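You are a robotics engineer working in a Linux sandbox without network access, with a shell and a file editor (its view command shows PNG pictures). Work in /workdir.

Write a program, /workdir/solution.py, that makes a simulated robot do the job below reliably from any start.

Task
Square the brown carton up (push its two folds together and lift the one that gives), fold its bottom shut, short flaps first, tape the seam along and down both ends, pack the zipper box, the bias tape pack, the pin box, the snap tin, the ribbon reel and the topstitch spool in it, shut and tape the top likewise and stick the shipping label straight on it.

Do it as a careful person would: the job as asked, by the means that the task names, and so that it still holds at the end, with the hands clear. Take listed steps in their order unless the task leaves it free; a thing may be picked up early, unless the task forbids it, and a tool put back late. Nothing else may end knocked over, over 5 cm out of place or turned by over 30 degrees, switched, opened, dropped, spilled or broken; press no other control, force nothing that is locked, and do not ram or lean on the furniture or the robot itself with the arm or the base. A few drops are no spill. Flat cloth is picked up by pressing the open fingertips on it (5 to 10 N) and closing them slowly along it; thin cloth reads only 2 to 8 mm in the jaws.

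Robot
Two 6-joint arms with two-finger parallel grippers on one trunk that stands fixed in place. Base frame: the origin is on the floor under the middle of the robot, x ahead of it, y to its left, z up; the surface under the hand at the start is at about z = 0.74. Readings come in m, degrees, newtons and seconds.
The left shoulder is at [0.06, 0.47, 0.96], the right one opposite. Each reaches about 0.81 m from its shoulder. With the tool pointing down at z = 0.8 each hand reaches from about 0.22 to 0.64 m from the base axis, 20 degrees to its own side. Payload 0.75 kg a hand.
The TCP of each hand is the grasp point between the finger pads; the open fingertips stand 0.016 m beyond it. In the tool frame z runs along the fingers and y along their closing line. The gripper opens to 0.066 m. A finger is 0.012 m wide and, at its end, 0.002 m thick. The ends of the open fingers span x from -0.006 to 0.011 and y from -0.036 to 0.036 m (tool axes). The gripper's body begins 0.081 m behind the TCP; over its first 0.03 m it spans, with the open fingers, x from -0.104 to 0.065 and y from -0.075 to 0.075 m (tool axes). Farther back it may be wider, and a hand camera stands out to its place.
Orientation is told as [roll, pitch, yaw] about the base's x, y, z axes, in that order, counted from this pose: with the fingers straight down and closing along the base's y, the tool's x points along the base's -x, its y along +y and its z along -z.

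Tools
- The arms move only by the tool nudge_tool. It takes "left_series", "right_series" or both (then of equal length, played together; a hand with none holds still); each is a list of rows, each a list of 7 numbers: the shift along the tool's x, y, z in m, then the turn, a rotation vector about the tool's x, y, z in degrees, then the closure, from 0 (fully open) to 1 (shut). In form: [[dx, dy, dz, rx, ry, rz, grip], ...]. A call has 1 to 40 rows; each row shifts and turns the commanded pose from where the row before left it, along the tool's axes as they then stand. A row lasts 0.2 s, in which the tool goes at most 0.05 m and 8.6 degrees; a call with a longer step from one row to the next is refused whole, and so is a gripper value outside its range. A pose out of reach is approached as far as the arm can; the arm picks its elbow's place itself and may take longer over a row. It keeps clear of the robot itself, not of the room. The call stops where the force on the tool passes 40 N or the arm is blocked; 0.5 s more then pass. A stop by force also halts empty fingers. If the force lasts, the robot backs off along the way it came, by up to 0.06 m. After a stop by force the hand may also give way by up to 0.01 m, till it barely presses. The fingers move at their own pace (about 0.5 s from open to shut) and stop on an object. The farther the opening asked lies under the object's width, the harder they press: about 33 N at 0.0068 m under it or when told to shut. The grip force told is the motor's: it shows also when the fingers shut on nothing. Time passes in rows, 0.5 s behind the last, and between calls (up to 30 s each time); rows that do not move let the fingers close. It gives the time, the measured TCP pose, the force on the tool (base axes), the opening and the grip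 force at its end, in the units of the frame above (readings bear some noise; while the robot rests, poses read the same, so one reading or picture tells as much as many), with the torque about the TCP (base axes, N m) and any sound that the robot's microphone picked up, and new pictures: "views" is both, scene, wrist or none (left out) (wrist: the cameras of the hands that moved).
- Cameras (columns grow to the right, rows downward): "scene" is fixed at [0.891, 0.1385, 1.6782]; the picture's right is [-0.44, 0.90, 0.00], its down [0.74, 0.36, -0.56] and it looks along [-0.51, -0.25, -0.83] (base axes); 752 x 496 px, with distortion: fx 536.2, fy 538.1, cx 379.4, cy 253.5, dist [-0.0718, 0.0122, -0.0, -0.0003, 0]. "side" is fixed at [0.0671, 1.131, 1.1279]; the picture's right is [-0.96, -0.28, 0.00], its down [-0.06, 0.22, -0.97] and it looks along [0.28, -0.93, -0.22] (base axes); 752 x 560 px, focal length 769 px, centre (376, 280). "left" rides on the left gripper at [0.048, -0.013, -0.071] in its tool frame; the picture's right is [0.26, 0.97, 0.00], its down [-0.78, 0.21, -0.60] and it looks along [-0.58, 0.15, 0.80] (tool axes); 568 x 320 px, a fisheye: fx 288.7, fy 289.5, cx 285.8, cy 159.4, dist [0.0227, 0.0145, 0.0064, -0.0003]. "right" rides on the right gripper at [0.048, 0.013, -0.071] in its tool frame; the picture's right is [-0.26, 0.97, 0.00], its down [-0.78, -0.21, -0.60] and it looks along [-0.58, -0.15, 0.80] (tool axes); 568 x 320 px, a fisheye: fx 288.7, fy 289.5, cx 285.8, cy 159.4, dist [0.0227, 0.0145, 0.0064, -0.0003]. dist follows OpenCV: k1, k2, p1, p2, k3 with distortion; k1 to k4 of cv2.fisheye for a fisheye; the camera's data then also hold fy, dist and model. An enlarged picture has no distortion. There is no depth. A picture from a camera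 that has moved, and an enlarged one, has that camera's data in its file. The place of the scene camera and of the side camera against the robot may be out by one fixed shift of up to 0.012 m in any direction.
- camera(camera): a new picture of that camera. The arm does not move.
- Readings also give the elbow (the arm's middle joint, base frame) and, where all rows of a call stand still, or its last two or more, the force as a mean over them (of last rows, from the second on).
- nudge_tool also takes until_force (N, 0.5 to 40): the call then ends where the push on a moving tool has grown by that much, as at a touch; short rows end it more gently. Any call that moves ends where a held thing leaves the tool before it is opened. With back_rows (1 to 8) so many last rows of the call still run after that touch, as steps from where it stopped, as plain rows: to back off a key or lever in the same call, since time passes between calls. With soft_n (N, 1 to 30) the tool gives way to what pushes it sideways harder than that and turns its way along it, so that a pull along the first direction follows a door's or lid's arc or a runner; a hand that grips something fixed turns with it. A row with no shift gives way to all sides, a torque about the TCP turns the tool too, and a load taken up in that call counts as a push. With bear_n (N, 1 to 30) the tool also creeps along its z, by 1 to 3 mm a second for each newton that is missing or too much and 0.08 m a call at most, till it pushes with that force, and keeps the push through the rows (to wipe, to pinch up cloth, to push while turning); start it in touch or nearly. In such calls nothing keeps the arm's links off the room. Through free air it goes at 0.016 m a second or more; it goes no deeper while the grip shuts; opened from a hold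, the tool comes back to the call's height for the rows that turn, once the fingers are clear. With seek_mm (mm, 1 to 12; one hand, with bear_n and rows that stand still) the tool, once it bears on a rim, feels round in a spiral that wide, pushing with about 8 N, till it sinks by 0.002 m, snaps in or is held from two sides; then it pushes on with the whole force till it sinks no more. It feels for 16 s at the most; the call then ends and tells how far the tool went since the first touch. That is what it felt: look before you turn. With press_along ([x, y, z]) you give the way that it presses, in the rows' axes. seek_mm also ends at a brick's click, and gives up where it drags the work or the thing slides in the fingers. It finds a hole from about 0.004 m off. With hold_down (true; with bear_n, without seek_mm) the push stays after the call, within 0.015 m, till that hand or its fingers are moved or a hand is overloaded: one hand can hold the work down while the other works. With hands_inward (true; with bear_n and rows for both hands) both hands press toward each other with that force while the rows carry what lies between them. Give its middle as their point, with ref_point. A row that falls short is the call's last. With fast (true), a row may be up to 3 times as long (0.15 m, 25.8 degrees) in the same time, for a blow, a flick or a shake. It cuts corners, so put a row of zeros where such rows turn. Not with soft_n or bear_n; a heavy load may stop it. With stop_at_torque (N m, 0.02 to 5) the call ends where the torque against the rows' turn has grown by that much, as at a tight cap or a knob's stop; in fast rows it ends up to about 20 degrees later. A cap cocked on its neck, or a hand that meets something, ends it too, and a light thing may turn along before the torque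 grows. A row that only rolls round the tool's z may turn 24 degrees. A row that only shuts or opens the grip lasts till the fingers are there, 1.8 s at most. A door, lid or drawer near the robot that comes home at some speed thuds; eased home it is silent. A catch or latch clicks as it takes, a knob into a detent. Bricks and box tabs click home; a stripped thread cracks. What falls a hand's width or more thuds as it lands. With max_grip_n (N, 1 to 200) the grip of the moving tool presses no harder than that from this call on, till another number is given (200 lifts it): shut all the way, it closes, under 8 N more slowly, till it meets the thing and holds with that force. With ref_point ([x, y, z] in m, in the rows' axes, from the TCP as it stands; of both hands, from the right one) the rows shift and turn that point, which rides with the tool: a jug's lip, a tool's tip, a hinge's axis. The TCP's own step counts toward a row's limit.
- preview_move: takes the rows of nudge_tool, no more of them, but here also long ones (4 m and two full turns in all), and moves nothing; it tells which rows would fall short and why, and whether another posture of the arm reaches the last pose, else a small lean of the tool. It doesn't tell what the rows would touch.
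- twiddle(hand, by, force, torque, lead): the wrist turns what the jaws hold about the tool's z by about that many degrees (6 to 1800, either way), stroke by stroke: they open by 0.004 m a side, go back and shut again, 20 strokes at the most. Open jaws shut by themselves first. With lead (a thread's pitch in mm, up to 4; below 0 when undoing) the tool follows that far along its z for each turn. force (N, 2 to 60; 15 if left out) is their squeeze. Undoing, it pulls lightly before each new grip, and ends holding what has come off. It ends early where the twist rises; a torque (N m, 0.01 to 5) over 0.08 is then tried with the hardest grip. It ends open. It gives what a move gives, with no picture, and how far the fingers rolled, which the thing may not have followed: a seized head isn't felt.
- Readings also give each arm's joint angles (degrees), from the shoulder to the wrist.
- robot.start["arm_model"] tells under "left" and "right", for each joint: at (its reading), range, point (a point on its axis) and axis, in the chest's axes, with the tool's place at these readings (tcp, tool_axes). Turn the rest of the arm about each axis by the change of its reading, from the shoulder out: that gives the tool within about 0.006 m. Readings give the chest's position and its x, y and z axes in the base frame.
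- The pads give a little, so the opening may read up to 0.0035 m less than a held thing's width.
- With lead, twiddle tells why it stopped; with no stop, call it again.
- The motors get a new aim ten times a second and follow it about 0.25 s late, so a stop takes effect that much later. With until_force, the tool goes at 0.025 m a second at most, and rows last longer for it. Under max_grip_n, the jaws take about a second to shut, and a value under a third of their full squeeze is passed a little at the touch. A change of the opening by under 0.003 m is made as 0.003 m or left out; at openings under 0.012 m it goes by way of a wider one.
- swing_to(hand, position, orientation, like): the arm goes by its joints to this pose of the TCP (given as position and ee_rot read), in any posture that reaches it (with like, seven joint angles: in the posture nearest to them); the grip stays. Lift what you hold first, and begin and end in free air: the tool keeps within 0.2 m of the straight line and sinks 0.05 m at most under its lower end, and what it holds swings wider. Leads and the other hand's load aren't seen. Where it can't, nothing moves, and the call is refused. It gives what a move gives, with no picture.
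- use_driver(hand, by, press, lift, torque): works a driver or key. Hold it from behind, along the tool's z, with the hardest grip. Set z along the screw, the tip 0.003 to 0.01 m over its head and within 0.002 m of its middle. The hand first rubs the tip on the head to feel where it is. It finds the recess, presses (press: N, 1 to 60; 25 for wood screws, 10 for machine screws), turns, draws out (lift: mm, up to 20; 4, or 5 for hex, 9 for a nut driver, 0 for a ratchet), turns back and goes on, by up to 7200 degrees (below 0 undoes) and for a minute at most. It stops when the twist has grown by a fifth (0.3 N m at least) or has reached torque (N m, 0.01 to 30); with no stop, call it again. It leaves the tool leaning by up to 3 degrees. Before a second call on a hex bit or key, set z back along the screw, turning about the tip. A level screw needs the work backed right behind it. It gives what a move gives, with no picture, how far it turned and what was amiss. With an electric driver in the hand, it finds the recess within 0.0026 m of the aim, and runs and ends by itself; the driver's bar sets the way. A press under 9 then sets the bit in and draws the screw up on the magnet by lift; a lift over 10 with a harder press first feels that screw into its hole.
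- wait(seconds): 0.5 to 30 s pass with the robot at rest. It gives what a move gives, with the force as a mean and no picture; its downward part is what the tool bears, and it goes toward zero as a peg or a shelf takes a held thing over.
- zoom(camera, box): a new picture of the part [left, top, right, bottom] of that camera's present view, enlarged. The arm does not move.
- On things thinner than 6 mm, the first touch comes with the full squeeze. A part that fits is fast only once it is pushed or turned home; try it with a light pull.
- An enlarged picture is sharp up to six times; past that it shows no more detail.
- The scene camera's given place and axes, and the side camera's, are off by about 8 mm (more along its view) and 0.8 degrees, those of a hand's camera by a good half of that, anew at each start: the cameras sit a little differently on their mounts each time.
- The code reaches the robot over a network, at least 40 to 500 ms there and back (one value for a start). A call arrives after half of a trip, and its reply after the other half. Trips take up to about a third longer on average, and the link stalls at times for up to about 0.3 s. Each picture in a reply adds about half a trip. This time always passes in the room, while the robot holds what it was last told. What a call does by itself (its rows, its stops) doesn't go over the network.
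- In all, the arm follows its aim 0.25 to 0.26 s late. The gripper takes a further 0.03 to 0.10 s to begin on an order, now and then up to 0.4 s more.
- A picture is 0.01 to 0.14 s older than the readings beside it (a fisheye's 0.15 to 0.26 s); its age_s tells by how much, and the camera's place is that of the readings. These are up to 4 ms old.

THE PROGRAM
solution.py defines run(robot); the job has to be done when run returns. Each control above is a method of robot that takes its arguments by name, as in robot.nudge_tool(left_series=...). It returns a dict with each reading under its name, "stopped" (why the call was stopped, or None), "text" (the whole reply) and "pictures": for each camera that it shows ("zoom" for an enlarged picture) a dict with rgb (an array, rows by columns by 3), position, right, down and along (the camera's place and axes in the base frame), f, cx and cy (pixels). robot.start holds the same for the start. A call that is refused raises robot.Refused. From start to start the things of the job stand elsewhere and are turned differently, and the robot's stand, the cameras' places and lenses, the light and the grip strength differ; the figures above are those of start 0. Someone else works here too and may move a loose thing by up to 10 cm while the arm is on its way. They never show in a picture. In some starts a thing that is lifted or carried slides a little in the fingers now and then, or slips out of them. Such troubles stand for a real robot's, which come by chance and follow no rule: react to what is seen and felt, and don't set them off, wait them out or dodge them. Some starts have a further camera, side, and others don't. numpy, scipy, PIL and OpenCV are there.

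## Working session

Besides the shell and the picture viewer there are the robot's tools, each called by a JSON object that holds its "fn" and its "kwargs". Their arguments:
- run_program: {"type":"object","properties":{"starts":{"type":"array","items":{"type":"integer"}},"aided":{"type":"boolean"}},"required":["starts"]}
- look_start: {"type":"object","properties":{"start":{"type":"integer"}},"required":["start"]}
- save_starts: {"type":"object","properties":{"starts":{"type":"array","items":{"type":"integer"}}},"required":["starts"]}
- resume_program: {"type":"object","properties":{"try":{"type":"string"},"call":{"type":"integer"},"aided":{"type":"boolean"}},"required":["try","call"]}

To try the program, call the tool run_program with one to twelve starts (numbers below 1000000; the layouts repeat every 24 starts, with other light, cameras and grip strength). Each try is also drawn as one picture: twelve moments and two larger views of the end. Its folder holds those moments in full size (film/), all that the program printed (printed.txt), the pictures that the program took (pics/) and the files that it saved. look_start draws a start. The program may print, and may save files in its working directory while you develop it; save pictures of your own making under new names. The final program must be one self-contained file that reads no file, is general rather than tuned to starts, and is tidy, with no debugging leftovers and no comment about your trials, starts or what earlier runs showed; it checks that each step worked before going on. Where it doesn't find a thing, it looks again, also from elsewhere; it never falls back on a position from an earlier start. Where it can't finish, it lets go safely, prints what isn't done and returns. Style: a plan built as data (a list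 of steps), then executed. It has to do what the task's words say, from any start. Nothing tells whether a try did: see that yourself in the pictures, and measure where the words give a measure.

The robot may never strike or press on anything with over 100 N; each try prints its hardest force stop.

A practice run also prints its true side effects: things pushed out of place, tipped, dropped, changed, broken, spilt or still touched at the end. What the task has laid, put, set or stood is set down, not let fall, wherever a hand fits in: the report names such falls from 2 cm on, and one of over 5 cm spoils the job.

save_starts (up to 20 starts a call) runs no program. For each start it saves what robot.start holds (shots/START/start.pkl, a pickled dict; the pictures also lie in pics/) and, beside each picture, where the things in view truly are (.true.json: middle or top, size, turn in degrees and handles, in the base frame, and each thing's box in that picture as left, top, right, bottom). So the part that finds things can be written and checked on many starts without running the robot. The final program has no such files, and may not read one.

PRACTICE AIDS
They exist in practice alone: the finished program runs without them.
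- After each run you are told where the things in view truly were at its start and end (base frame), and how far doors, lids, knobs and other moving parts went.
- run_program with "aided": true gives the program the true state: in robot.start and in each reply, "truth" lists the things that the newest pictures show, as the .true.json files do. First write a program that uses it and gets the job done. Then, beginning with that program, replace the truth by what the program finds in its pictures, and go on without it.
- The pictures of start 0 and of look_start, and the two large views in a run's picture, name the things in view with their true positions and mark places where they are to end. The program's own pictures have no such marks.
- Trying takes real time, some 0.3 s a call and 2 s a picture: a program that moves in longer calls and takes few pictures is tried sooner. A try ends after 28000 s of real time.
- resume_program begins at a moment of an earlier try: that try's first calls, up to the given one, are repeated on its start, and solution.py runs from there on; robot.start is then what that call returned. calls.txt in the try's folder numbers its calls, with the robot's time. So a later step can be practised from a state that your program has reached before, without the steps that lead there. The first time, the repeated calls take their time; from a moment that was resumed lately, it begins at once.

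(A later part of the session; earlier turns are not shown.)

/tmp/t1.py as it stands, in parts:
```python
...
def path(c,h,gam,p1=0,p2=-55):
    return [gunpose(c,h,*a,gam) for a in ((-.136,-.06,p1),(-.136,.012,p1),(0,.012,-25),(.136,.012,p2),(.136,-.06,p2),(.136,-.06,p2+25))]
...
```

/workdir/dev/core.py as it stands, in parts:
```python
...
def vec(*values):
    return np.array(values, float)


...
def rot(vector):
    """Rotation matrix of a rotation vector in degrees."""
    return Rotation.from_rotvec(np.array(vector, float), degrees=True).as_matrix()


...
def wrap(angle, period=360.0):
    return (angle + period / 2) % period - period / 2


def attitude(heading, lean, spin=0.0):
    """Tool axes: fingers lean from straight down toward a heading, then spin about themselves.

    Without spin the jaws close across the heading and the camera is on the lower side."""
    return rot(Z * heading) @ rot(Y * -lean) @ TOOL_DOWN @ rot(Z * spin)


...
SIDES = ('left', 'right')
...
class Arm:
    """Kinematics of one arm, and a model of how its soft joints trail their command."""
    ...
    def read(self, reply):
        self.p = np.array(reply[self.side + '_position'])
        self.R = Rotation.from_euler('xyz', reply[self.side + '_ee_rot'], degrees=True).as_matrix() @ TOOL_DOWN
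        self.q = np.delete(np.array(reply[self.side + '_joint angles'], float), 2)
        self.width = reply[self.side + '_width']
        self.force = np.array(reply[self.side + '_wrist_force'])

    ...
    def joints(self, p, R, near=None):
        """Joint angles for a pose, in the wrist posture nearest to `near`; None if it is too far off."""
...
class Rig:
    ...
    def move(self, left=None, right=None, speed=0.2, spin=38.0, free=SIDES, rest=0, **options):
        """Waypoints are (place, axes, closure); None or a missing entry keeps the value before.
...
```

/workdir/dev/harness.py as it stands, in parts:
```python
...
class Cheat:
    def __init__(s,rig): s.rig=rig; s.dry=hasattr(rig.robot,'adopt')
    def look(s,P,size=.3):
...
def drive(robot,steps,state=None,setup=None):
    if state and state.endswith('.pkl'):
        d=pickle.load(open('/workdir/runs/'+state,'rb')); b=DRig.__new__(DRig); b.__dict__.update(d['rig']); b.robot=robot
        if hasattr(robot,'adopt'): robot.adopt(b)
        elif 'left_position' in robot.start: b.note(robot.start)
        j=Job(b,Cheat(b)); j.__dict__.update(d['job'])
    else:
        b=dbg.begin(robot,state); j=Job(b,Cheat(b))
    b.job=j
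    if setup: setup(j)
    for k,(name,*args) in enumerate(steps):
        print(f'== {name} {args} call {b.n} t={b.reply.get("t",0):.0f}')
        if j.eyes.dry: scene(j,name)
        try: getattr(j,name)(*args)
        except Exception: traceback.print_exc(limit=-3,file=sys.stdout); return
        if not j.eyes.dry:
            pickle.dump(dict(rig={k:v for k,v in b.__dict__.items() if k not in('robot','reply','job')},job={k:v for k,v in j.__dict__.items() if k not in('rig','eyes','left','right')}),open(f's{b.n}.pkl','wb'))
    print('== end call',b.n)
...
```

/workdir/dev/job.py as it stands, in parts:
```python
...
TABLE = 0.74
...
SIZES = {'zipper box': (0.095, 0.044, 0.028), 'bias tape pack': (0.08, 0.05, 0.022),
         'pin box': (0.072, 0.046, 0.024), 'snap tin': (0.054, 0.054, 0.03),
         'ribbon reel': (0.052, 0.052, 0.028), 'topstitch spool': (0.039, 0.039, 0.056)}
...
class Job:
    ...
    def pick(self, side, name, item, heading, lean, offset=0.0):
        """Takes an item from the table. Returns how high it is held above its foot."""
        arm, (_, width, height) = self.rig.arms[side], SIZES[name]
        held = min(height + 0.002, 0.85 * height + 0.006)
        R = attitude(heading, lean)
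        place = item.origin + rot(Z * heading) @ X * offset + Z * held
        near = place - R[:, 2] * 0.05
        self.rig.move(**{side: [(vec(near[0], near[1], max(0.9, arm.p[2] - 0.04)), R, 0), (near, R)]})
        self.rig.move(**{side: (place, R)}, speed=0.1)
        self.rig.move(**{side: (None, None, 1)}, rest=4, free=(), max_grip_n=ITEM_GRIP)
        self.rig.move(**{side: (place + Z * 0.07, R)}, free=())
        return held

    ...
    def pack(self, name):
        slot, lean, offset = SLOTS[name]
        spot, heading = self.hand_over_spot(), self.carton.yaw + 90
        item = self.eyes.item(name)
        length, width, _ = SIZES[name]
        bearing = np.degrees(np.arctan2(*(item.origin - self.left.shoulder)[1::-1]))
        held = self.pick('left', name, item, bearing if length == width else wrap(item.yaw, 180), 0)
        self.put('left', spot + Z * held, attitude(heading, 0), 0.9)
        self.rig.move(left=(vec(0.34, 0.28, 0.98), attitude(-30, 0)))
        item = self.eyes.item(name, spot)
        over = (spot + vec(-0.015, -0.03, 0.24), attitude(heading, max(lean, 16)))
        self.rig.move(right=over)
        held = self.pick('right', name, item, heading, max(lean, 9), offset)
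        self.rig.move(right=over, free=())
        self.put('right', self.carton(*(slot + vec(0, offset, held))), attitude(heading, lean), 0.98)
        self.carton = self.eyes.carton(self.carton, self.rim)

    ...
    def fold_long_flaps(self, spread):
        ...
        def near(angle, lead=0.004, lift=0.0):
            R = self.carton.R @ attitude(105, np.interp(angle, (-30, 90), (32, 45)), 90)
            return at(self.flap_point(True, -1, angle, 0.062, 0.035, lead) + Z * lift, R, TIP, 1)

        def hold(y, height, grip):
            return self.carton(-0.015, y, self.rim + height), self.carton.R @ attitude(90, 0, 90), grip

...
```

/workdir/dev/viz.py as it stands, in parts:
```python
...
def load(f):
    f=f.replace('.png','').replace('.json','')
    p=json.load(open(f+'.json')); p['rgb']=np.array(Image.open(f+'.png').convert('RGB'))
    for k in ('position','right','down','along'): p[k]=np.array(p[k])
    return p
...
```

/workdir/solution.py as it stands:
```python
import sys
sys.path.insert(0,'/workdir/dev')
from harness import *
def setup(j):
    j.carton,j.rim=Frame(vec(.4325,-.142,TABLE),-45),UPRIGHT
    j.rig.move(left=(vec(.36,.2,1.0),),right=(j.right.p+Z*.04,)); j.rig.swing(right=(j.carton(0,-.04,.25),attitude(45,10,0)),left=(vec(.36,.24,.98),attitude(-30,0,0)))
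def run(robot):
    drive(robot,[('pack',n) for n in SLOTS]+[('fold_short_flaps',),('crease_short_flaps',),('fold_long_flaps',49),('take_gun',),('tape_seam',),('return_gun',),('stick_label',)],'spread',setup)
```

```bash
cd /workdir; cat dev/dbg.py dev/dry.py dev/geom.py; cat dev/viz.py; grep -n "def " dev/lib.py
```

```text
import os,pickle,time
from core import *
import lib
from lib import project,truth
np.set_printoptions(precision=3,suppress=True,linewidth=160)
f_=lambda v:','.join('%d'%round(x) for x in v)
Arm.weight=0.; Arm.weight_at=np.zeros(3)
class Dbg:
    n=0; quiet=False
    def call(s,name,**a):
        s.n+=1; r=getattr(s.robot,name)(**a)
        if name not in('camera','zoom'):
            for ln in r['text'].split('\n'):
                if not any(ln.startswith(k) for k in ('t:','left_','right_','chest','stops so','stopped')) and 'joints allow' not in ln and ln.strip(): print('   NOTE',s.n,ln[:200])
            if r['stopped']: print('   STOP',s.n,r['stopped'][:160])
        if 'truth' in r and r['truth']: s.T={**getattr(s,'T',{}),**truth(r)}; s.Tnow=truth(r)
        return r
    def rep(s,h,tag='',want=None,pt=(0,0,0),q=False):
        a=s.arms[h]; g=want or a.goal; pt=np.array(pt)
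        print(f"[{s.n}]{tag} {h[0]} p={f_((a.p+a.R@pt)*1000)} e={f_((a.p+a.R@pt-g[0]-g[1]@pt)*1000)} r={f_(rotvec(a.R@g[1].T))} F={f_(a.force)} w={a.width*1000:.0f}"+(f" q={f_(a.q)}" if q else ''))
    def snap(s,P,size=.25,cam='scene',say=True):
        pic=s.fixed[cam]; u,v=project(pic,P)[0]; k=size*pic['f']/np.linalg.norm(np.array(P)-pic['position']); H,W=pic['rgb'].shape[:2]
        r=s.call('zoom',camera=cam,box=[float(x) for x in (max(0,u-k),max(0,v-k*.66),min(W,u+k),min(H,v+k*.66))])
        if say: s.say()
        return r
    def say(s):
        T=getattr(s,'Tnow',{}); out=[]
        for n,t in sorted(T.items()):
            if 'now' in t and 'back wall' not in n: out.append(''.join(w[0] for w in n.split()[2:4])+'=%d'%t['now'])
        o=lambda n:(f"{n.split()[-1]}({f_(np.array(T[n]['centre'])*1000)} yaw {T[n].get('yaw')} tilt {T[n].get('tilt')}) " if n in T else '')
        print(f'   [{s.n}] T',o('brown carton')+o('red tape gun'),' '.join(out))
    def save(s,name):
        pickle.dump({k:v for k,v in s.__dict__.items() if k not in('robot','reply')},open(f'/workdir/dev/st/{name}.pkl','wb')); print('SAVED',name,'at call',s.n)
class DRig(Dbg,Rig): pass
def begin(robot,name=None,cls=DRig):
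    if name:
        b=cls.__new__(cls); b.__dict__.update(pickle.load(open(f'/workdir/dev/st/{name}.pkl','rb'))); b.robot=robot
        if 'left_position' in robot.start: b.note(robot.start)
    else:
        b=cls(robot); b.fixed={k:v for k,v in robot.start['pictures'].items() if k in('scene','side')}; b.T=b.Tnow=truth(robot.start)
    return b
def at(P,R,pt,grip=None): return (np.array(P,float)-R@np.array(pt),R,grip)
from scipy.optimize import least_squares
def gun_true(b,guess):
    t=b.T['red tape gun']; c=np.array(t['centre']); h=np.array(t['handles'][0])
    def res(x):
        G=rot(x)@guess; hz=np.hypot(G[0,0],G[1,0])
        return np.r_[(G@vec(-.093,-.017,0)-(h-c))*1000,np.degrees(np.arccos(np.clip(G[2,2],-1,1)))-t['tilt'],wrap(np.degrees(np.arctan2(G[1,0],G[0,0]))-t['yaw'])*hz*(hz>.3)]
    s=least_squares(res,np.zeros(3)); return c,rot(s.x)@guess
def gun_in_tool(b,guess,say=True):
    r=b.right; c,G=gun_true(b,r.R@guess); Gt=r.R.T@G; ro=r.R.T@(c+G@vec(.141,-.05,0)-r.p)
    if say: print('      gun: roller',f_((c+G@vec(.141,-.05,0))*1000),'in tool',f_(ro*1000),'turn',f_(rotvec(Gt@np.diag([1.,-1,-1]))),'w',f_(G[:,2]*100),'phi %.0f'%np.degrees(np.arctan2(-G[2,1],-G[2,0])))
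    return Gt,ro

import geom
def obst(**boxes):
    """obst(name=(centre,half[,R]) or None)"""
    for k,v in boxes.items():
        if v is None: geom.OBST.pop(k,None)
        else: geom.OBST[k]=(np.array(v[0],float),v[2] if len(v)>2 else np.eye(3),np.array(v[1],float))
"""dry run: python3 dev/dry.py START  (ideal arms, no contacts but a crude table)"""
import sys,json,pickle,importlib.util,os
sys.path.insert(0,'/workdir/dev')
from core import *
import lib,dbg,geom
from scipy.spatial import cKDTree
class Fake:
    class Refused(Exception): pass
    def __init__(s,k):
        s.start=pickle.load(open(f'/workdir/shots/{k}/start.pkl','rb')); T={}
        for c in ('left','right','side','scene'):
            f=f'/workdir/shots/{k}/pics/000_{c}.true.json'
            if os.path.exists(f): T.update({t['name']:t for t in json.load(open(f))['things']})
        s.start['truth']=list(T.values()); s.A={h:Arm(h) for h in SIDES}; s.t=0; s.minq5=99
        for a in s.A.values(): a.read(s.start); a.rebase()
    def adopt(s,b):
        import copy; s.A=copy.deepcopy(b.arms)
    def reply(s):
        r=dict(s.start,text='',stopped=None,t=s.t)
        for h,a in s.A.items():
            r[h+'_position']=a.p; r[h+'_ee_rot']=lib.R2rpy(a.R); r[h+'_joint angles']=np.insert(a.q,2,0); r[h+'_width']=max(.02*(a.grip>.9),.066*(1-a.grip))
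        return r
    def nudge_tool(s,**k):
        n=max(len(k.get(h+'_series',[])) for h in SIDES); worst={}; s.n=getattr(s,'n',0)+1
        for i in range(n):
            for h,a in s.A.items():
                if h+'_series' not in k: continue
                row=k[h+'_series'][i]
                assert np.linalg.norm(row[:3])<=.05 and np.linalg.norm(row[3:6])<=8.6
                a.aim=(a.aim[0]+a.aim[1]@row[:3],a.aim[1]@rot(row[3:6])); a.grip=row[6]
                qc=a.joints(*a.aim,a.q)
                if qc is None: continue
                lo=qc+a.lag(a.q,np.ones(6)); hi=qc+a.lag(a.q,-np.ones(6)); q=np.clip(a.q,lo,hi)
                if np.abs(q-a.q).max()>22: print('   DRY: fast joints',h,np.round(a.q),np.round(q))
                a.q=q; a.p,a.R=a.chain(q)[:2]
            C={h:geom.cloud(a,a.q,.066*(1-a.grip)) for h,a in s.A.items()}
            for h in SIDES:
                if h+'_series' not in k: continue
                for part,P in C[h].items():
                    for name,box in {**geom.BASE,**geom.OBST}.items():
                        d=geom.sdf(P,*box).min()-geom.RAD.get(part,0); key=f'{h[0]}.{part}/{name}'
                        if d<(0 if part=='tip' else .004 if part=='finger' else .015): worst[key]=min(worst.get(key,(9,)),(d,i))
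            d=cKDTree(np.vstack(list(C['left'].values()))).query(np.vstack(list(C['right'].values())))[0].min()
            if d<.035: worst['hands']=min(worst.get('hands',(9,)),(d,i))
        if worst:
            import traceback; ln=[f.lineno for f in traceback.extract_stack() if f.filename.endswith(('solution.py','job.py'))]
            print('   near',ln[-2:],' '.join(f'{k}={d*1000:.0f}@{i}/{n}' for k,(d,i) in worst.items()))
        s.t+=.2*n+.7
        return s.reply()
    def wait(s,seconds): s.t+=seconds; return s.reply()
    def camera(s,camera): return dict(pictures=s.start['pictures'],truth=s.start['truth'])
    def zoom(s,camera,box): return dict(pictures={'zoom':s.start['pictures'][camera]},truth=s.start['truth'])
if __name__=='__main__':
    f=Fake(int(sys.argv[1])); dbg.Dbg.save=lambda s,n:None; dbg.Dbg.say=lambda s:None
    ob=dbg.begin
    def begin(robot,name=None,**k):
        if name: st=robot.start; robot.start={}; b=ob(robot,name,**k); robot.start=st; robot.adopt(b); return b
        return ob(robot,name,**k)
    dbg.begin=begin
    if len(sys.argv)<3: dbg.Dbg.rep=lambda *a,**k:None
    os.chdir('/tmp'); sp=importlib.util.spec_from_file_location('sol','/workdir/solution.py'); m=importlib.util.module_from_spec(sp); sp.loader.exec_module(m); m.run(f); print('dry ok, t=%.0f'%f.t)
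import numpy as np
def grid(x,y,z,s=.012):
    g=[np.linspace(a,b,max(2,int((b-a)/s)+1)) for a,b in (x,y,z)]
    P=np.stack(np.meshgrid(*g),-1).reshape(-1,3)
    on=np.zeros(len(P),bool)
    for i,(a,b) in enumerate((x,y,z)): on|=np.isclose(P[:,i],a)|np.isclose(P[:,i],b)
    return P[on]
FIX={'rail':grid((-.03,.03),(-.075,.075),(-.111,-.081)),'d405':grid((-.11,-.03),(-.024,.024),(-.15,-.098)),
     'cube':grid((.04,.066),(-.026,.026),(-.09,-.062)),'body':grid((-.035,.035),(-.04,.04),(-.22,-.111),.02)}
def fingers(w):
    P=[]
    for d in np.arange(0,.098,.008):
        for s in (1,-1):
            for x in (max(-.03,-.006-.4*d),min(.03,.011+.4*d)):
                P.append((x,s*w/2,.016-d))
            P.append((.002,s*(w/2+.003+min(.035,.47*d)),.016-d))
    P=np.array(P); return {'tip':P[P[:,2]>-.005],'finger':P[P[:,2]<=-.005]}
def cloud(a,q,w):
    p,R,ax,pts=a.chain(q); out={k:p+v@R.T for k,v in {**FIX,**fingers(w)}.items()}
    if a.side in PAY: out['pay']=p+PAY[a.side]@R.T
    out['fore']=np.linspace(pts[2],pts[3],12); return out
RAD={'fore':.035}
def sdf(P,c,R,h):
    d=np.abs((P-c)@R)-h; return np.linalg.norm(np.maximum(d,0),axis=1)+np.minimum(d.max(1),0)
OBST={}
BASE={'table':(np.array([.7,0,.64]),np.eye(3),np.array([.5,1,.1])),'robot':(np.array([-.04,0,.63]),np.eye(3),np.array([.2,.6,.2]))}
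PAY={}
_a=np.radians(np.arange(0,360,15))
GUN=np.vstack([grid((-.153,-.03),(-.028,-.006),(-.018,.018))]+[np.c_[.0365+.053*np.cos(_a),.0095+.053*np.sin(_a),_a*0+w] for w in (-.029,.029)]+[np.array([(.1315,-.023,w) for w in (-.029,.029)])])
import sys,json,cv2,numpy as np
sys.path.insert(0,'/workdir/dev')
from lib import *
from PIL import Image
def load(f):
    f=f.replace('.png','').replace('.json','')
    p=json.load(open(f+'.json')); p['rgb']=np.array(Image.open(f+'.png').convert('RGB'))
    for k in ('position','right','down','along'): p[k]=np.array(p[k])
    return p
def rect(pic,o,u,v,ur,vr,res=.0005,grid=.01):
    """plane through o; picture right = u, picture up = v"""
    U=np.arange(ur[0],ur[1],res); V=np.arange(vr[1],vr[0],-res)
    P=np.array(o)+U[None,:,None]*np.array(u)+V[:,None,None]*np.array(v)
    px=project(pic,P.reshape(-1,3)).reshape(len(V),len(U),2).astype(np.float32)
    im=cv2.remap(pic['rgb'],px[...,0],px[...,1],cv2.INTER_LINEAR)
    im=(255*(im/255.)**.7).astype(np.uint8)
    if grid:
        g=im.copy()
        for a in np.arange(np.ceil(ur[0]/grid),ur[1]/grid):
            x=int((a*grid-ur[0])/res); cv2.line(g,(x,0),(x,9999),(255,255,255) if a%5 else (0,255,255),1)
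            if a%5==0: cv2.putText(im,'%d'%round(a*grid*1000),(x+2,12),0,.4,(255,255,0));cv2.putText(g,'%d'%round(a*grid*1000),(x+2,12),0,.4,(255,255,0))
        for a in np.arange(np.ceil(vr[0]/grid),vr[1]/grid):
            y=int((vr[1]-a*grid)/res); cv2.line(g,(0,y),(9999,y),(255,255,255) if a%5 else (0,255,255),1)
            if a%5==0: cv2.putText(im,'%d'%round(a*grid*1000),(2,y-2),0,.4,(255,255,0));cv2.putText(g,'%d'%round(a*grid*1000),(2,y-2),0,.4,(255,255,0))
        im=cv2.addWeighted(im,.75,g,.25,0)
    return im
def show(ims,cols=1,out='/tmp/m.png'):
    W=max(i.shape[1] for i in ims);H=max(i.shape[0] for i in ims); rows=(len(ims)+cols-1)//cols
    o=np.zeros((H*rows,W*cols,3),np.uint8)
    for k,i in enumerate(ims): o[k//cols*H:k//cols*H+i.shape[0],k%cols*W:k%cols*W+i.shape[1]]=i if i.ndim==3 else i[...,None]
    Image.fromarray(o).save(out)
def plot(series,W=300,H=200,title='',xr=None,yr=None,line=False):
    """series: list of (x,y)"""
    im=np.full((H,W,3),255,np.uint8); X=np.concatenate([s[0] for s in series]); Y=np.concatenate([s[1] for s in series])
    xr=xr or (X.min(),X.max()+1e-9); yr=yr or (Y.min(),Y.max()+1e-9)
    f=lambda x,y:(int(5+(x-xr[0])/(xr[1]-xr[0])*(W-10)),int(H-5-(y-yr[0])/(yr[1]-yr[0])*(H-22)))
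    cv2.line(im,f(xr[0],0),f(xr[1],0),(190,190,190)); cv2.line(im,f(0,yr[0]),f(0,yr[1]),(190,190,190)); cv2.rectangle(im,(0,0),(W-1,H-1),(0,0,0))
    for k,(x,y) in enumerate(series):
        c=[(0,0,220),(220,0,0),(0,150,0),(200,120,0),(150,0,150),(0,150,150)][k%6]; P=[f(a,b) for a,b in zip(x,y)]
        if line: cv2.polylines(im,[np.array(P)],False,c)
        else:
            for p in P: cv2.circle(im,p,2,c,-1)
    cv2.putText(im,'%s x %.3g..%.3g y %.3g..%.3g'%(title,*xr,*yr),(3,12),0,.38,(0,0,0)); return im
4:def rpy2R(e): return Rot.from_euler('xyz',e,degrees=True).as_matrix()@R0
5:def R2rpy(R): return Rot.from_matrix(R@R0).as_euler('xyz',degrees=True)
6:def rv(R): return Rot.from_matrix(R).as_rotvec(degrees=True)
7:def rot(v): return Rot.from_rotvec(np.array(v,float),degrees=True).as_matrix()
8:def unit(v): v=np.array(v,float); return v/np.linalg.norm(v)
9:def frame(z,y=None,x=None):
15:    def __init__(s,robot):
19:    def meas(s,h): return np.array(s.last[h+'_position']),rpy2R(s.last[h+'_ee_rot'])
20:    def rep(s,h,tag='',q=False):
24:    def move(s,left=None,right=None,step=.03,turn=7.,views='none',hold=0,**kw):
51:    def cam(s,c):
53:    def zoom(s,c,b):
55:    def wait(s,t):
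58:def ik(h,p,R,flip=False):
70:def okq(q): return q is not None and -104<q[1]<69 and q[2]<178 and abs(q[3])<174 and -105<q[4]<125 and abs(q[5])<174
71:def truth(r): return {t['name']:t for t in r.get('truth',[])}
72:def project(pic,P):
81:def snap(b,P,size=.25,cam='scene'):
85:def angles(r):
91:def begin(robot,name=None):
98:def save(b,name):
101:def fk(h,q,full=False):
```

```bash
cd /workdir; python3 - <<'E'
s=open('dev/job.py').read()
s=s.replace("""        self.rig.move(**{side: [(vec(near[0], near[1], max(0.9, arm.p[2] - 0.04)), R, 0), (near, R)]})
""","""        self.rig.move(**{side: [(vec(near[0], near[1], 0.9), attitude(heading, max(lean, 12)), 0), (near, R)]})
""")
open('dev/job.py','w').write(s)
E
python3 dev/dry.py 23 2>&1 | cut -c1-220 | head -90
```

```text
== pack ['ribbon reel'] call 195 t=8
== pack ['bias tape pack'] call 214 t=42
   near [104, 92] l.cube/f1=10@0/10
Traceback (most recent call last):
  File "/workdir/dev/job.py", line 84, in pick
    self.rig.move(**{side: (place, R)}, speed=0.1)
    ~~~~~~~~~~~~~^^^^^^^^^^^^^^^^^^^^^^^^^^^^^^^^^
  File "/workdir/dev/core.py", line 183, in move
    self.add_rows(rows, {side: self.arms[side].command(*between(starts[side], ends[side], step / count))
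                               ~~~~~~~~~~~~~~~~~~~~~~~^^^^^^^^^^^^^^^^^^^^^^^^^^^^^^^^^^^^^^^^^^^^^^^^^^
  File "/workdir/dev/core.py", line 132, in command
    raise Setback(f'the {self.side} arm does not reach {np.round(p, 3)}, joints {q}')
core.Setback: the right arm does not reach [0.347 0.094 0.78 ], joints [63.918 71.983 21.578 -2.97  78.012 19.308]
dry ok, t=64
```

```bash
cd /workdir; cat > /tmp/it.py <<'E'
import sys,json,os
sys.path.insert(0,'/workdir/dev')
from job import *
A={h:Arm(h) for h in SIDES}
def ok(h,p,R):
    q=A[h].joints(p,R); return q is not None and q[1]<66 and q[2]<150 and abs(q[5])<170
for k in range(24):
    T={}
    for c in ('left','right','side','scene'):
        f=f'/workdir/shots/{k}/pics/000_{c}.true.json'
        if os.path.exists(f): T.update({t['name']:t for t in json.load(open(f))['things']})
    out=[]
    for n in SIZES:
        t=T.get(n)
        if not t: out.append(n[:3]+' ?'); continue
        p=np.array(t['centre']); p[2]=TABLE+.02; s=''
        for h in SIDES:
            b=np.degrees(np.arctan2(*(p-A[h].shoulder)[1::-1])); rel=0 if SIZES[n][0]==SIZES[n][1] else wrap(t['yaw']-b,180)
            best=None
            for roll in range(0,46,5):
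                for lean in range(0,51,5):
                    R=rot(Z*(b+rel))@rot(X*-roll*np.sign(rel))@attitude(0,lean)
                    if ok(h,p,R): best=(lean,roll);break
                if best:break
            s+=f' {h[0]}{best[0]}'+(f'/r{best[1]}' if best[1] else '') if best else ''
        out.append(f"{n[:3]}({p[0]*100:.0f},{p[1]*100:.0f}){s}")
    c=T['brown carton']; print(k,'C(%d,%d,%d)'%(c['centre'][0]*100,c['centre'][1]*100,c['yaw']),' | '.join(out))
E
python3 /tmp/it.py
```

```text
0 C(40,-16,-70) zip(32,25) l0 | bia(35,3) l0 r0 | pin(41,16) l0 r25/r45 | sna(44,7) l0 r25 | rib(29,12) l0 r15 | top(52,19) l0
1 C(44,-14,-107) zip(39,12) l0 r30 | bia(55,12) l0/r5 | pin(30,6) l0 r0 | sna(44,30) l0 | rib(36,25) l0 | top(57,23) l0
2 C(45,-21,-72) zip(33,23) l0 | bia(38,4) l0 r5 | pin(29,1) l0 r0 | sna(52,23) l0 | rib(48,6) l0 r30 | top(44,16) l0
3 C(47,-5,-90) zip(31,35) l0 | bia(57,29) l0 | pin(47,27) l0 | sna(35,25) l0 | rib(36,10) l0 r20 | top(61,10) l25
4 C(48,-18,-95) zip(31,18) l0 r40/r20 | bia(40,2) l0 r5 | pin(44,12) l0 r45/r15 | sna(30,9) l0 r10 | rib(55,-1) l35 r25 | top(51,20) l0
5 C(42,-10,-90) zip(31,22) l0 | bia(40,12) l0 r35 | pin(30,8) l0 r0/r5 | sna(52,28) l0 | rib(52,5) l10 r35 | top(58,5) l30
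6 C(52,-27,-104) zip(31,16) l0 r40 | bia(45,-0) l10 r10 | pin(34,-8) l15 r0 | sna(61,19) l10 | rib(59,-8) r25 | top(36,2) l0 r0
7 C(47,-14,-93) zip(34,30) l0 | bia(44,8) l0 r30/r10 | pin(33,6) l0 r5 | sna(33,21) l0 | rib(54,8) l10 | top(46,23) l0
8 C(42,-20,-90) zip(49,3) l15 r35 | bia(52,16) l0 | pin(31,1) l0 r0 | sna(43,19) l0 | rib(63,-9) r30 | top(48,-5) l25 r5
9 C(36,-21,-87) zip(35,18) l0 r30/r35 | bia(42,-0) l5 r5 | pin(30,-4) l0 r0 | sna(66,-16) r30 | rib(31,8) l0 r5 | top(51,18) l0
10 C(37,-13,-68) zip(38,21) l0 | bia(42,6) l0 r0/r15 | pin(53,15) l0 | sna(32,6) l0 r5 | rib(58,-7) r25 | top(38,31) l0
11 C(34,-13,-77) zip(31,23) l0 | bia(40,14) l0 r40 | pin(30,12) l0 r20 | sna(50,30) l0 | rib(54,14) l0 | top(41,27) l0
12 C(38,-13,-77) zip(39,25) l0 | bia(46,7) l0 r40/r10 | pin(34,6) l0 r5 | sna(62,-6) r40 | rib(50,22) l0 | top(29,15) l0 r25
13 C(42,-10,-90) zip(32,27) l0 | bia(52,8) l5/r5 | pin(31,10) l0 r10 | sna(42,18) l0 | rib(60,26) l0 | top(50,28) l0
14 C(49,-1,-97) zip(34,30) l0 | bia(54,17) l0 | pin(32,15) l0 r30 | sna(46,31) l0 | rib(68,13) l45 | top(58,29) l0
15 C(40,-18,-75) zip(34,23) l0 | bia(40,6) l0 r15 | pin(50,12) l0 | sna(31,2) l0 r0 | rib(50,3) l15 r25 | top(50,21) l0
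16 C(42,-10,-90) zip(30,24) l0 | bia(39,18) l0 | pin(49,21) l0 | sna(41,29) l0 | rib(50,5) l10 r30 | top(63,6) l40
17 C(47,-5,-90) zip(34,32) l0 | bia(55,11) l5 | pin(57,19) l0 | sna(43,33) l0 | rib(50,32) l0 | top(57,27) l0
18 C(42,-10,-90) zip(42,31) l0 | bia(31,31) l0 | pin(30,14) l0 r35 | sna(40,15) l0 r45 | rib(50,6) l5 r35 | top(54,18) l0
19 C(40,-7,-69) zip(30,40) l0 | bia(43,21) l0 | pin(32,18) l0 r50 | sna(30,31) l0 | rib(66,34) l10 | top(43,35) l0
20 C(43,-11,-82) zip(31,26) l0 | bia(63,29) l5 | pin(39,8) l0 r25 | sna(30,8) l0 r5 | rib(41,24) l0 | top(51,9) l0
21 C(47,-5,-90) zip(32,34) l0 | bia(46,20) l0 | pin(36,16) l0 r50/r5 | sna(45,36) l0 | rib(66,10) l40 | top(59,33) l0
22 C(47,-5,-90) zip(34,34) l0 | bia(43,34) l0 | pin(53,26) l0 | sna(53,34) l0 | rib(32,20) l0 | top(43,15) l0
23 C(47,-5,-90) zip(34,16) l0 r30/r25 | bia(47,13) l0 | pin(56,33) l0 | sna(44,34) l0 | rib(47,27) l0 | top(38,32) l0
```

```bash
cd /workdir; python3 - <<'E'
s=open('dev/job.py').read()
s=s.replace("""        held = self.pick('right', name, item, heading, max(lean, 9), offset)
""","""        held = self.pick('right', name, item, heading, max(lean, 13), offset)
""")
s=s.replace("attitude(heading, max(lean, 12)), 0), (near, R)]","attitude(heading, max(lean, 15)), 0), (near, R)]")
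s=s.replace("self.rig.move(**{side: (place + Z * 0.07, R)}, free=())","self.rig.move(**{side: (place + Z * 0.07 - R[:, 2] * 0.02, R)}, free=())")
open('dev/job.py','w').write(s)
E
python3 dev/dry.py 23 2>&1 | cut -c1-200 | head -90
```

```text
== pack ['ribbon reel'] call 195 t=8
== pack ['bias tape pack'] call 214 t=43
   near [103, 83] l.cube/f1=14@15/17
   near [111, 92] r.cube/w-1=11@13/14 r.cube/f-1=9@13/14
   near [111, 93] r.cube/w-1=7@1/2 r.cube/f-1=9@1/2
   near [111, 94] r.cube/w-1=7@0/3 r.cube/f-1=9@0/3
   near [111, 95] r.cube/w-1=6@0/8 r.cube/f-1=6@0/8
== pack ['pin box'] call 233 t=79
   near [111, 92] r.rail/e1=15@15/16 r.cube/w-1=12@15/16 r.cube/f-1=10@15/16
   near [111, 93] r.rail/e1=15@0/2 r.cube/w-1=7@1/2 r.cube/f-1=8@1/2
   near [111, 94] r.rail/e1=15@0/3 r.cube/w-1=7@0/3 r.cube/f-1=8@0/3
   near [111, 95] r.cube/w-1=6@0/8 r.cube/f-1=6@0/8 r.rail/e1=15@1/8
== pack ['zipper box'] call 252 t=115
   near [111, 93] r.cube/w-1=13@1/2 r.cube/f-1=9@1/2
   near [111, 94] r.cube/w-1=13@0/3 r.cube/f-1=9@0/3
   near [111, 95] r.cube/f-1=10@0/8
== pack ['topstitch spool'] call 271 t=152
== pack ['snap tin'] call 290 t=185
== fold_short_flaps [] call 309 t=219
   near [8, 126] r.cube/f-1=12@10/11
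== crease_short_flaps [] call 314 t=236
== fold_long_flaps [49] call 324 t=256
   near [8, 173] hands=9@7/9 l.tip/box=-29@8/9 l.finger/box=-17@8/9 l.cube/box=-2@8/9
   near [8, 174] hands=9@0/3
   near [8, 175] hands=20@0/2
   near [8, 179] r.tip/box=-16@13/14 r.finger/box=-7@13/14
   near [8, 183] l.cube/box=3@0/8 l.tip/box=-21@0/8 l.finger/box=-9@0/8
   near [8, 185] l.tip/box=-27@2/3 l.cube/box=6@2/3 l.finger/box=-15@2/3
== take_gun [] call 337 t=285
== tape_seam [] call 345 t=310
   near [8, 242] r.pay/box=5@11/38 hands=32@37/38
   near [8, 246] l.cube/box=15@0/11 l.tip/box=-14@0/11 l.finger/box=-2@0/11 hands=28@3/11
   near [8, 248] l.tip/box=-30@8/9 l.finger/box=-20@8/9 l.rail/box=11@8/9
   near [8, 249] hands=30@7/29
   near [8, 251] hands=31@20/23 r.pay/box=-25@22/23 r.rail/robot=8@22/23
   near [8, 254] r.pay/box=-27@1/17 hands=31@4/17
   near [8, 256] l.rail/box=12@0/17 l.tip/box=-29@0/17 l.finger/box=-19@0/17
== return_gun [] call 354 t=351
   near [8, 224] r.pay/table=4@22/23
   near [8, 226] r.pay/table=-0@23/24
   near [8, 227] r.pay/table=0@0/4
== stick_label [] call 359 t=370
== end call 370
dry ok, t=393
```

```bash
cd /workdir; cat dev/x_gun.py | head -60
```

```text
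import sys
sys.path.insert(0,'/workdir/dev')
from dbg import *
tip=vec(0,0,.016); H=50
GRIP=vec(-.05,-.017,-.005); ROLLER=vec(.141,-.05,0); NOSE=vec(.153,-.05,-.029); GT=np.diag([1.,-1,-1]); UP=rot(Z*-90)@rot(Y*90)
def gpose(P,G,pt,grip=None): return (P+G@(GRIP-pt),G@GT,grip)
def carton(b):
    t=b.T['brown carton']
    if t['centre'][2]<.8: return vec(.46,-.12,.926),rot(Z*(H-90))
    C=rot(Z*t['yaw']); return np.array(t['centre'])*vec(1,1,0)+C@vec(0,.087,.926),C
def run(robot):
    b=begin(robot,'creased'); L,Rr=b.left,b.right
    c=vec(.434,-.078,.926)
    def rep(t): b.rep('left',t,None,tip); b.rep('right','',None,tip)
    def grip(c,yaw,g,z=.055): return (c+rot(Z*yaw)@vec(-.087,-.035,z),attitude(yaw-90,0,0),g)
    b.move(left=[(L.p+vec(0,.03,.05),),(L.p+vec(-.03,.15,.05),)],right=[(Rr.p+vec(0,0,.05),),(Rr.p+vec(0,-.06,.08),)])
    b.swing(right=grip(c+vec(0,-.08,0),3,.3,.125)); b.move(right=grip(c,3,.3,.125))
    b.move(right=grip(c,3,.3),speed=.1); b.move(right=grip(c,3,1),rest=3,free=()); b.rep('right','pinch')
    c2=vec(.46,-.12,.926)
    b.move(right=[grip(c+(c2-c)*k,3+(H-3)*k,1,.053) for k in np.linspace(0,1,10)],speed=.1,spin=30,free=(),rest=2); b.rep('right','turned')
    C=rot(Z*(H-90)); c=c2+C@vec(0,-.008,0)
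    obst(tube=(c-Z*.095,(.124,.089,.085),C))
    def arc(s,a,r,lead,x):
        n=vec(0,-s*cosd(a),-sind(a)); d=vec(0,-s*sind(a),cosd(a))
        return c+C@(vec(x,s*.085,.004)+d*r+n*(lead-.004))
    RL=attitude(-58,40,0)
    def lf(a,lead=.008): return at(arc(1,a,.065,lead,-.035),RL,tip,1)
    def rf(a,lead=.008): return at(arc(-1,a,.062,lead,.035),attitude(H,np.interp(a,(0,90),(55,45)),90),tip,1)
    p=lf(-30); b.swing(left=(p[0]+C@Y*.03,p[1],p[2]))
    b.move(left=[lf(a) for a in (-30,0,20,40,60,75,90)]+[lf(90,.028)],speed=.1,free=()); rep('90'); b.snap(c,.25)
    b.move(right=grip(c2,H,.3),rest=2); b.move(right=grip(c2,H,.3,.125)); b.move(right=(Rr.p+C@vec(.03,-.08,0),))
    p=rf(-30); b.swing(right=(p[0]-C@Y*.03,p[1],p[2]))
    b.move(right=[rf(a) for a in (-30,0,20,40,60,75,90)]+[rf(90,.02)],speed=.1,free=()); rep('90'); b.snap(c,.25)
    c,C=carton(b)
    b.move(left=[lf(90,0),at(c+C@vec(-.04,0,.008),RL,tip,0)],speed=.05,rest=2,free=()); rep('astride')
    b.move(left=at(c+C@vec(-.04,0,-.018),RL,tip,0),speed=.05,free=())
    b.move(right=[rf(a,lead=0) for a in (70,40,0)]); b.rep('left','hold',None,tip)
    b.snap(c,.2); b.save('held')
    t=b.T['red tape gun']; g=np.array(t['centre']); G0=rot(Z*t['yaw'])
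    b.move(right=(Rr.p+vec(0,-.1,.03),))
    b.swing(right=gpose(g+Z*.12,G0,vec(0,0,0),0)); b.move(right=gpose(g+Z*.06,G0,vec(0,0,0),0))
    b.move(right=gpose(g,G0,vec(0,0,0),0),speed=.08); b.settle(right=gpose(g,G0,vec(0,0,0),0)); b.move(right=(None,None,1),rest=4,free=()); b.rep('right','grip',q=True)
    geom.PAY['right']=(geom.GUN-GRIP)@GT
    beta=-8; p0=g+G0@GRIP; p1=Rr.shoulder+rot(Z*beta)@X*.47; path=[]
    def nose_down(P,G): return (vec(P[0],P[1],.74+(G@(GRIP-NOSE))[2]),G@GT)
    for s in np.linspace(0,1,13)[1:]:
        path.append(nose_down(p0+(p1-p0)*s-Y*.05*np.sin(np.pi*s),rot(Z*(t['yaw']+s*(180+beta-t['yaw'])))@rot(Y*min(3,12*s))))
    b.move(right=path,speed=.15,free=()); b.rep('right','yawed',q=True)
    Rr.weight,Rr.weight_at=2.,vec(.07,-.02,0)
    b.move(right=[nose_down(p1,rot(Z*(180+beta))@rot(Y*p)) for p in np.linspace(3,90,12)[1:]],speed=.15,spin=35,free=()); b.rep('right','up',q=True)
    Rr.weight=4.5
    c,C=carton(b)
    def ro(x,z,phi=-10,y=0): return gpose(c+C@vec(x,y,z+.008),C@rot(Y*phi)@UP,ROLLER)
    b.move(right=[(p1*vec(1,1,0)+Z*1.05,None),ro(.2,-.06,y=-.08),ro(.17,-.06)],speed=.15,free=()); b.rep('right','far',q=True); print(Rr.q-Rr.goal_q)
    b.snap(c+vec(.1,0,.05),.3); b.Gt,b.ro=gun_in_tool(b,GT); b.call('camera',camera='left'); b.call('camera',camera='right')
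    b.save('gunup')
```

```bash
cd /workdir; sed -i 's/return self.carton(-0.015, y, self.rim + height)/return self.carton(0.02, y, self.rim + height)/' dev/job.py; python3 dev/dry.py 23 2>&1 | cut -c1-200 | sed -n '/fold_long/,/take_gun/p'
```

```text
== fold_long_flaps [49] call 324 t=256
   near [8, 173] hands=17@7/9 l.tip/box=-29@8/9 l.finger/box=-17@8/9 l.cube/box=-2@8/9
   near [8, 174] hands=17@0/3
   near [8, 179] r.tip/box=-16@13/14 r.finger/box=-7@13/14
   near [8, 183] l.cube/box=3@0/8 l.tip/box=-21@0/8 l.finger/box=-9@0/8
   near [8, 185] l.tip/box=-27@2/3 l.cube/box=6@2/3 l.finger/box=-15@2/3
== take_gun [] call 337 t=285
```

{"fn": "resume_program", "kwargs": {"try": "058_start23", "call": 193, "aided": true}}

```text
start 23: the program ran to its end; ended at 845 s after 177 calls; force stops 4, the hardest at 57 N; side effects: parcel label is still touched; order topstitch is still touched; parcel back top is still touched; order topstitch was dropped, not set down; picture: runs/059_start23/film.png
truly, at the start (base frame, m): brown carton middle [0.477, -0.055, 0.742], turned -90.0 degrees; zipper box middle [0.337, 0.163, 0.754], turned -59.0 degrees; brown carton inside top [0.432, -0.055, 0.828], turned -90.0 degrees; bias tape pack middle [0.474, 0.132, 0.751], turned 70.0 degrees; pin box middle [0.558, 0.334, 0.752], turned 9.0 degrees; snap tin middle [0.445, 0.342, 0.755], turned 91.0 degrees; ribbon reel middle [0.467, 0.267, 0.754], turned 104.0 degrees; topstitch spool middle [0.377, 0.316, 0.768], turned 40.0 degrees; shipping label middle [0.672, 0.21, 0.815], turned -90.0 degrees; brown carton left bottom flap middle [0.387, -0.02, 0.749], turned to 0.0 degrees (shut 90.0, open 0.0); brown carton front bottom flap middle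 [0.383, -0.055, 0.742], turned to 0.0 degrees (shut 90.0, open 0.0); brown carton back bottom flap middle [0.383, -0.225, 0.752], turned to 0.0 degrees (shut 90.0, open 0.0); brown carton left wall middle [0.477, -0.02, 0.749], turned to 2.0 degrees (shut 90.0, open 0.0); brown carton right bottom flap middle [0.387, -0.26, 0.745], turned to -0.0 degrees (shut 90.0, open 0.0); brown carton back wall middle [0.477, -0.225, 0.752], turned to 178.0 degrees (shut 90.0, open 0.0); brown carton right wall middle [0.477, -0.26, 0.745], turned to 2.0 degrees (shut 90.0, open 0.0)
truly, at the end (base frame, m): brown carton middle [0.53, 0.045, 0.793], turned -56.0 degrees; zipper box middle [0.486, -0.098, 0.785], turned 29.0 degrees; brown carton inside top [0.458, -0.003, 0.748], turned -56.0 degrees; bias tape pack middle [0.436, -0.036, 0.755], turned 36.0 degrees; pin box middle [0.482, -0.104, 0.759], turned 32.0 degrees; snap tin middle [0.472, 0.028, 0.771], turned 54.0 degrees; ribbon reel middle [0.512, 0.02, 0.758], turned 147.0 degrees; topstitch spool middle [0.122, 0.136, 0.076], turned 24.0 degrees; shipping label middle [0.443, -0.107, 0.88], turned -134.0 degrees; brown carton back top flap middle [0.36, -0.075, 0.869], turned to -52.6 degrees (shut 90.0, open 0.0); brown carton right top flap middle [0.526, -0.104, 0.882], turned to 4.6 degrees (shut 90.0, open 0.0); brown carton back wall middle [0.389, -0.056, 0.792], turned to 91.9 degrees (shut 90.0, open 0.0); brown carton left top flap middle [0.412, 0.067, 0.865], turned to 54.1 degrees (shut 90.0, open 0.0); brown carton right wall middle [0.527, -0.107, 0.792], turned to 88.1 degrees (shut 90.0, open 0.0); brown carton back bottom flap middle [0.425, -0.032, 0.742], turned to 90.2 degrees (shut 90.0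, open 0.0); brown carton right bottom flap middle [0.502, -0.072, 0.746], turned to 89.9 degrees (shut 90.0, open 0.0)
truly, parts that move: brown carton left bottom flap turns from 90 (shut) to 0 (open) degrees: 0 at the start, 0 to 93.3 on the way, 89.9 at the end; brown carton front bottom flap turns from 90 (shut) to 0 (open) degrees: 0 at the start, 0 to 90.3 on the way, 90 at the end; brown carton back bottom flap turns from 90 (shut) to 0 (open) degrees: 0 at the start, 0 to 90.4 on the way, 90.2 at the end; brown carton left wall turns from 90 (shut) to 0 (open) degrees: 2 at the start, 2 to 88.2 on the way, 88.1 at the end; brown carton right bottom flap turns from 90 (shut) to 0 (open) degrees: -0 at the start, -0 to 93.7 on the way, 89.9 at the end; brown carton back wall turns from 90 (shut) to 0 (open) degrees: 178 at the start, 91.8 to 178 on the way, 91.9 at the end; brown carton right wall turns from 90 (shut) to 0 (open) degrees: 2 at the start, 2 to 88.2 on the way, 88.1 at the end; brown carton left top flap turns from 90 (shut) to 0 (open) degrees: -1.5 at the start, -8.3 to 93 on the way, 54.1 at the end
== pack ['ribbon reel'] call 195 t=426
== pack ['bias tape pack'] call 214 t=465
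== pack ['pin box'] call 233 t=506
== pack ['zipper box'] call 252 t=547
== pack ['topstitch spool'] call 271 t=587
   STOP 287 stopped in row 14 (right hand): the force on the tool passed its limit at 57 N (the readings are from after the stop); the commanded pose is now the measured on
   STOP 288 stopped in row 8 (right hand): the force on the tool passed its limit at 42 N (the readings are from after the stop); the commanded pose is now the measured one
   NOTE 289 heard: thud
== pack ['snap tin'] call 290 t=625
   NOTE 306 heard: thud
   STOP 306 stopped in row 13 (right hand): the held thing left the tool; the commanded pose is now the measured one
== fold_short_flaps [] call 309 t=663
== crease_short_flaps [] call 314 t=680
   STOP 321 stopped in row 8 (right hand): the force on the tool passed its limit at 48 N (the readings are from after the stop); the commanded pose is now the measured one
== fold_long_flaps [49] call 324 t=704
   NOTE 330 heard: thud
== take_gun [] call 337 t=734
== tape_seam [] call 345 t=761
   NOTE 351 the left wrist leant on something, up to 10 N
   NOTE 352 the left wrist leant on something, up to 5 N
   STOP 352 stopped in row 23 (left hand): the force on the tool passed its limit at 43 N (the readings are from after the stop); the commanded pose is now the measured one
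== return_gun [] call 354 t=803
   NOTE 356 right hand out of reach, approached as far as the arm can: row 12 (row 12: the arm can't take that pose from this posture; short by 0.004 m and 2.0 degrees)
   NOTE 359 right hand out of reach, approached as far as the arm can: row 3 (row 3: joint 6 at its end (1 is at the shoulder); short by 0.031 m and 0.0 degrees)
== stick_label [] call 359 t=820
== end call 370
```

```bash
cd /workdir; sed -i "s/hasattr(rig.robot,'adopt')/type(rig.robot).__name__=='Fake'/; s/hasattr(robot,'adopt')/type(robot).__name__=='Fake'/" dev/harness.py; ls runs/059_start23 runs/059_start23/film; sed -n '193,215p;268,292p' runs/059_start23/calls.txt | cut -c1-150
```

```text
runs/059_start23:
calls.txt
film
film.png
pics
printed.txt
solution.py

runs/059_start23/film:
00_401s.png
01_426s.png
02_473s.png
03_501s.png
04_528s.png
05_559s.png
06_620s.png
07_654s.png
08_689s.png
09_729s.png
10_811s.png
11_845s.png
193 418.4 s zoom
194 421.0 s nudge_tool
195 426.3 s nudge_tool
196 428.5 s nudge_tool
197 429.9 s nudge_tool
198 432.4 s nudge_tool
199 434.0 s nudge_tool
200 437.6 s nudge_tool
201 438.7 s nudge_tool
202 440.3 s nudge_tool
203 442.3 s nudge_tool
204 445.0 s nudge_tool
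205 447.0 s nudge_tool
206 449.0 s nudge_tool
207 450.4 s nudge_tool
208 452.8 s nudge_tool
209 454.3 s nudge_tool
210 455.9 s nudge_tool
211 459.6 s nudge_tool
212 460.8 s nudge_tool
213 462.4 s nudge_tool
214 464.8 s nudge_tool
215 469.1 s nudge_tool
268 581.7 s nudge_tool
269 582.9 s nudge_tool
270 584.5 s nudge_tool
271 586.9 s nudge_tool
272 588.7 s nudge_tool
273 590.0 s nudge_tool
274 593.6 s nudge_tool
275 595.0 s nudge_tool
276 598.4 s nudge_tool
277 599.5 s nudge_tool
278 600.9 s nudge_tool
279 602.6 s nudge_tool
280 605.4 s nudge_tool
281 607.3 s nudge_tool
282 609.1 s nudge_tool
283 610.5 s nudge_tool
284 613.7 s nudge_tool
285 615.2 s nudge_tool
286 616.6 s nudge_tool
287 620.2 s nudge_tool
288 622.4 s nudge_tool
289 623.8 s nudge_tool
290 624.9 s nudge_tool
291 627.0 s nudge_tool
292 628.3 s nudge_tool
```

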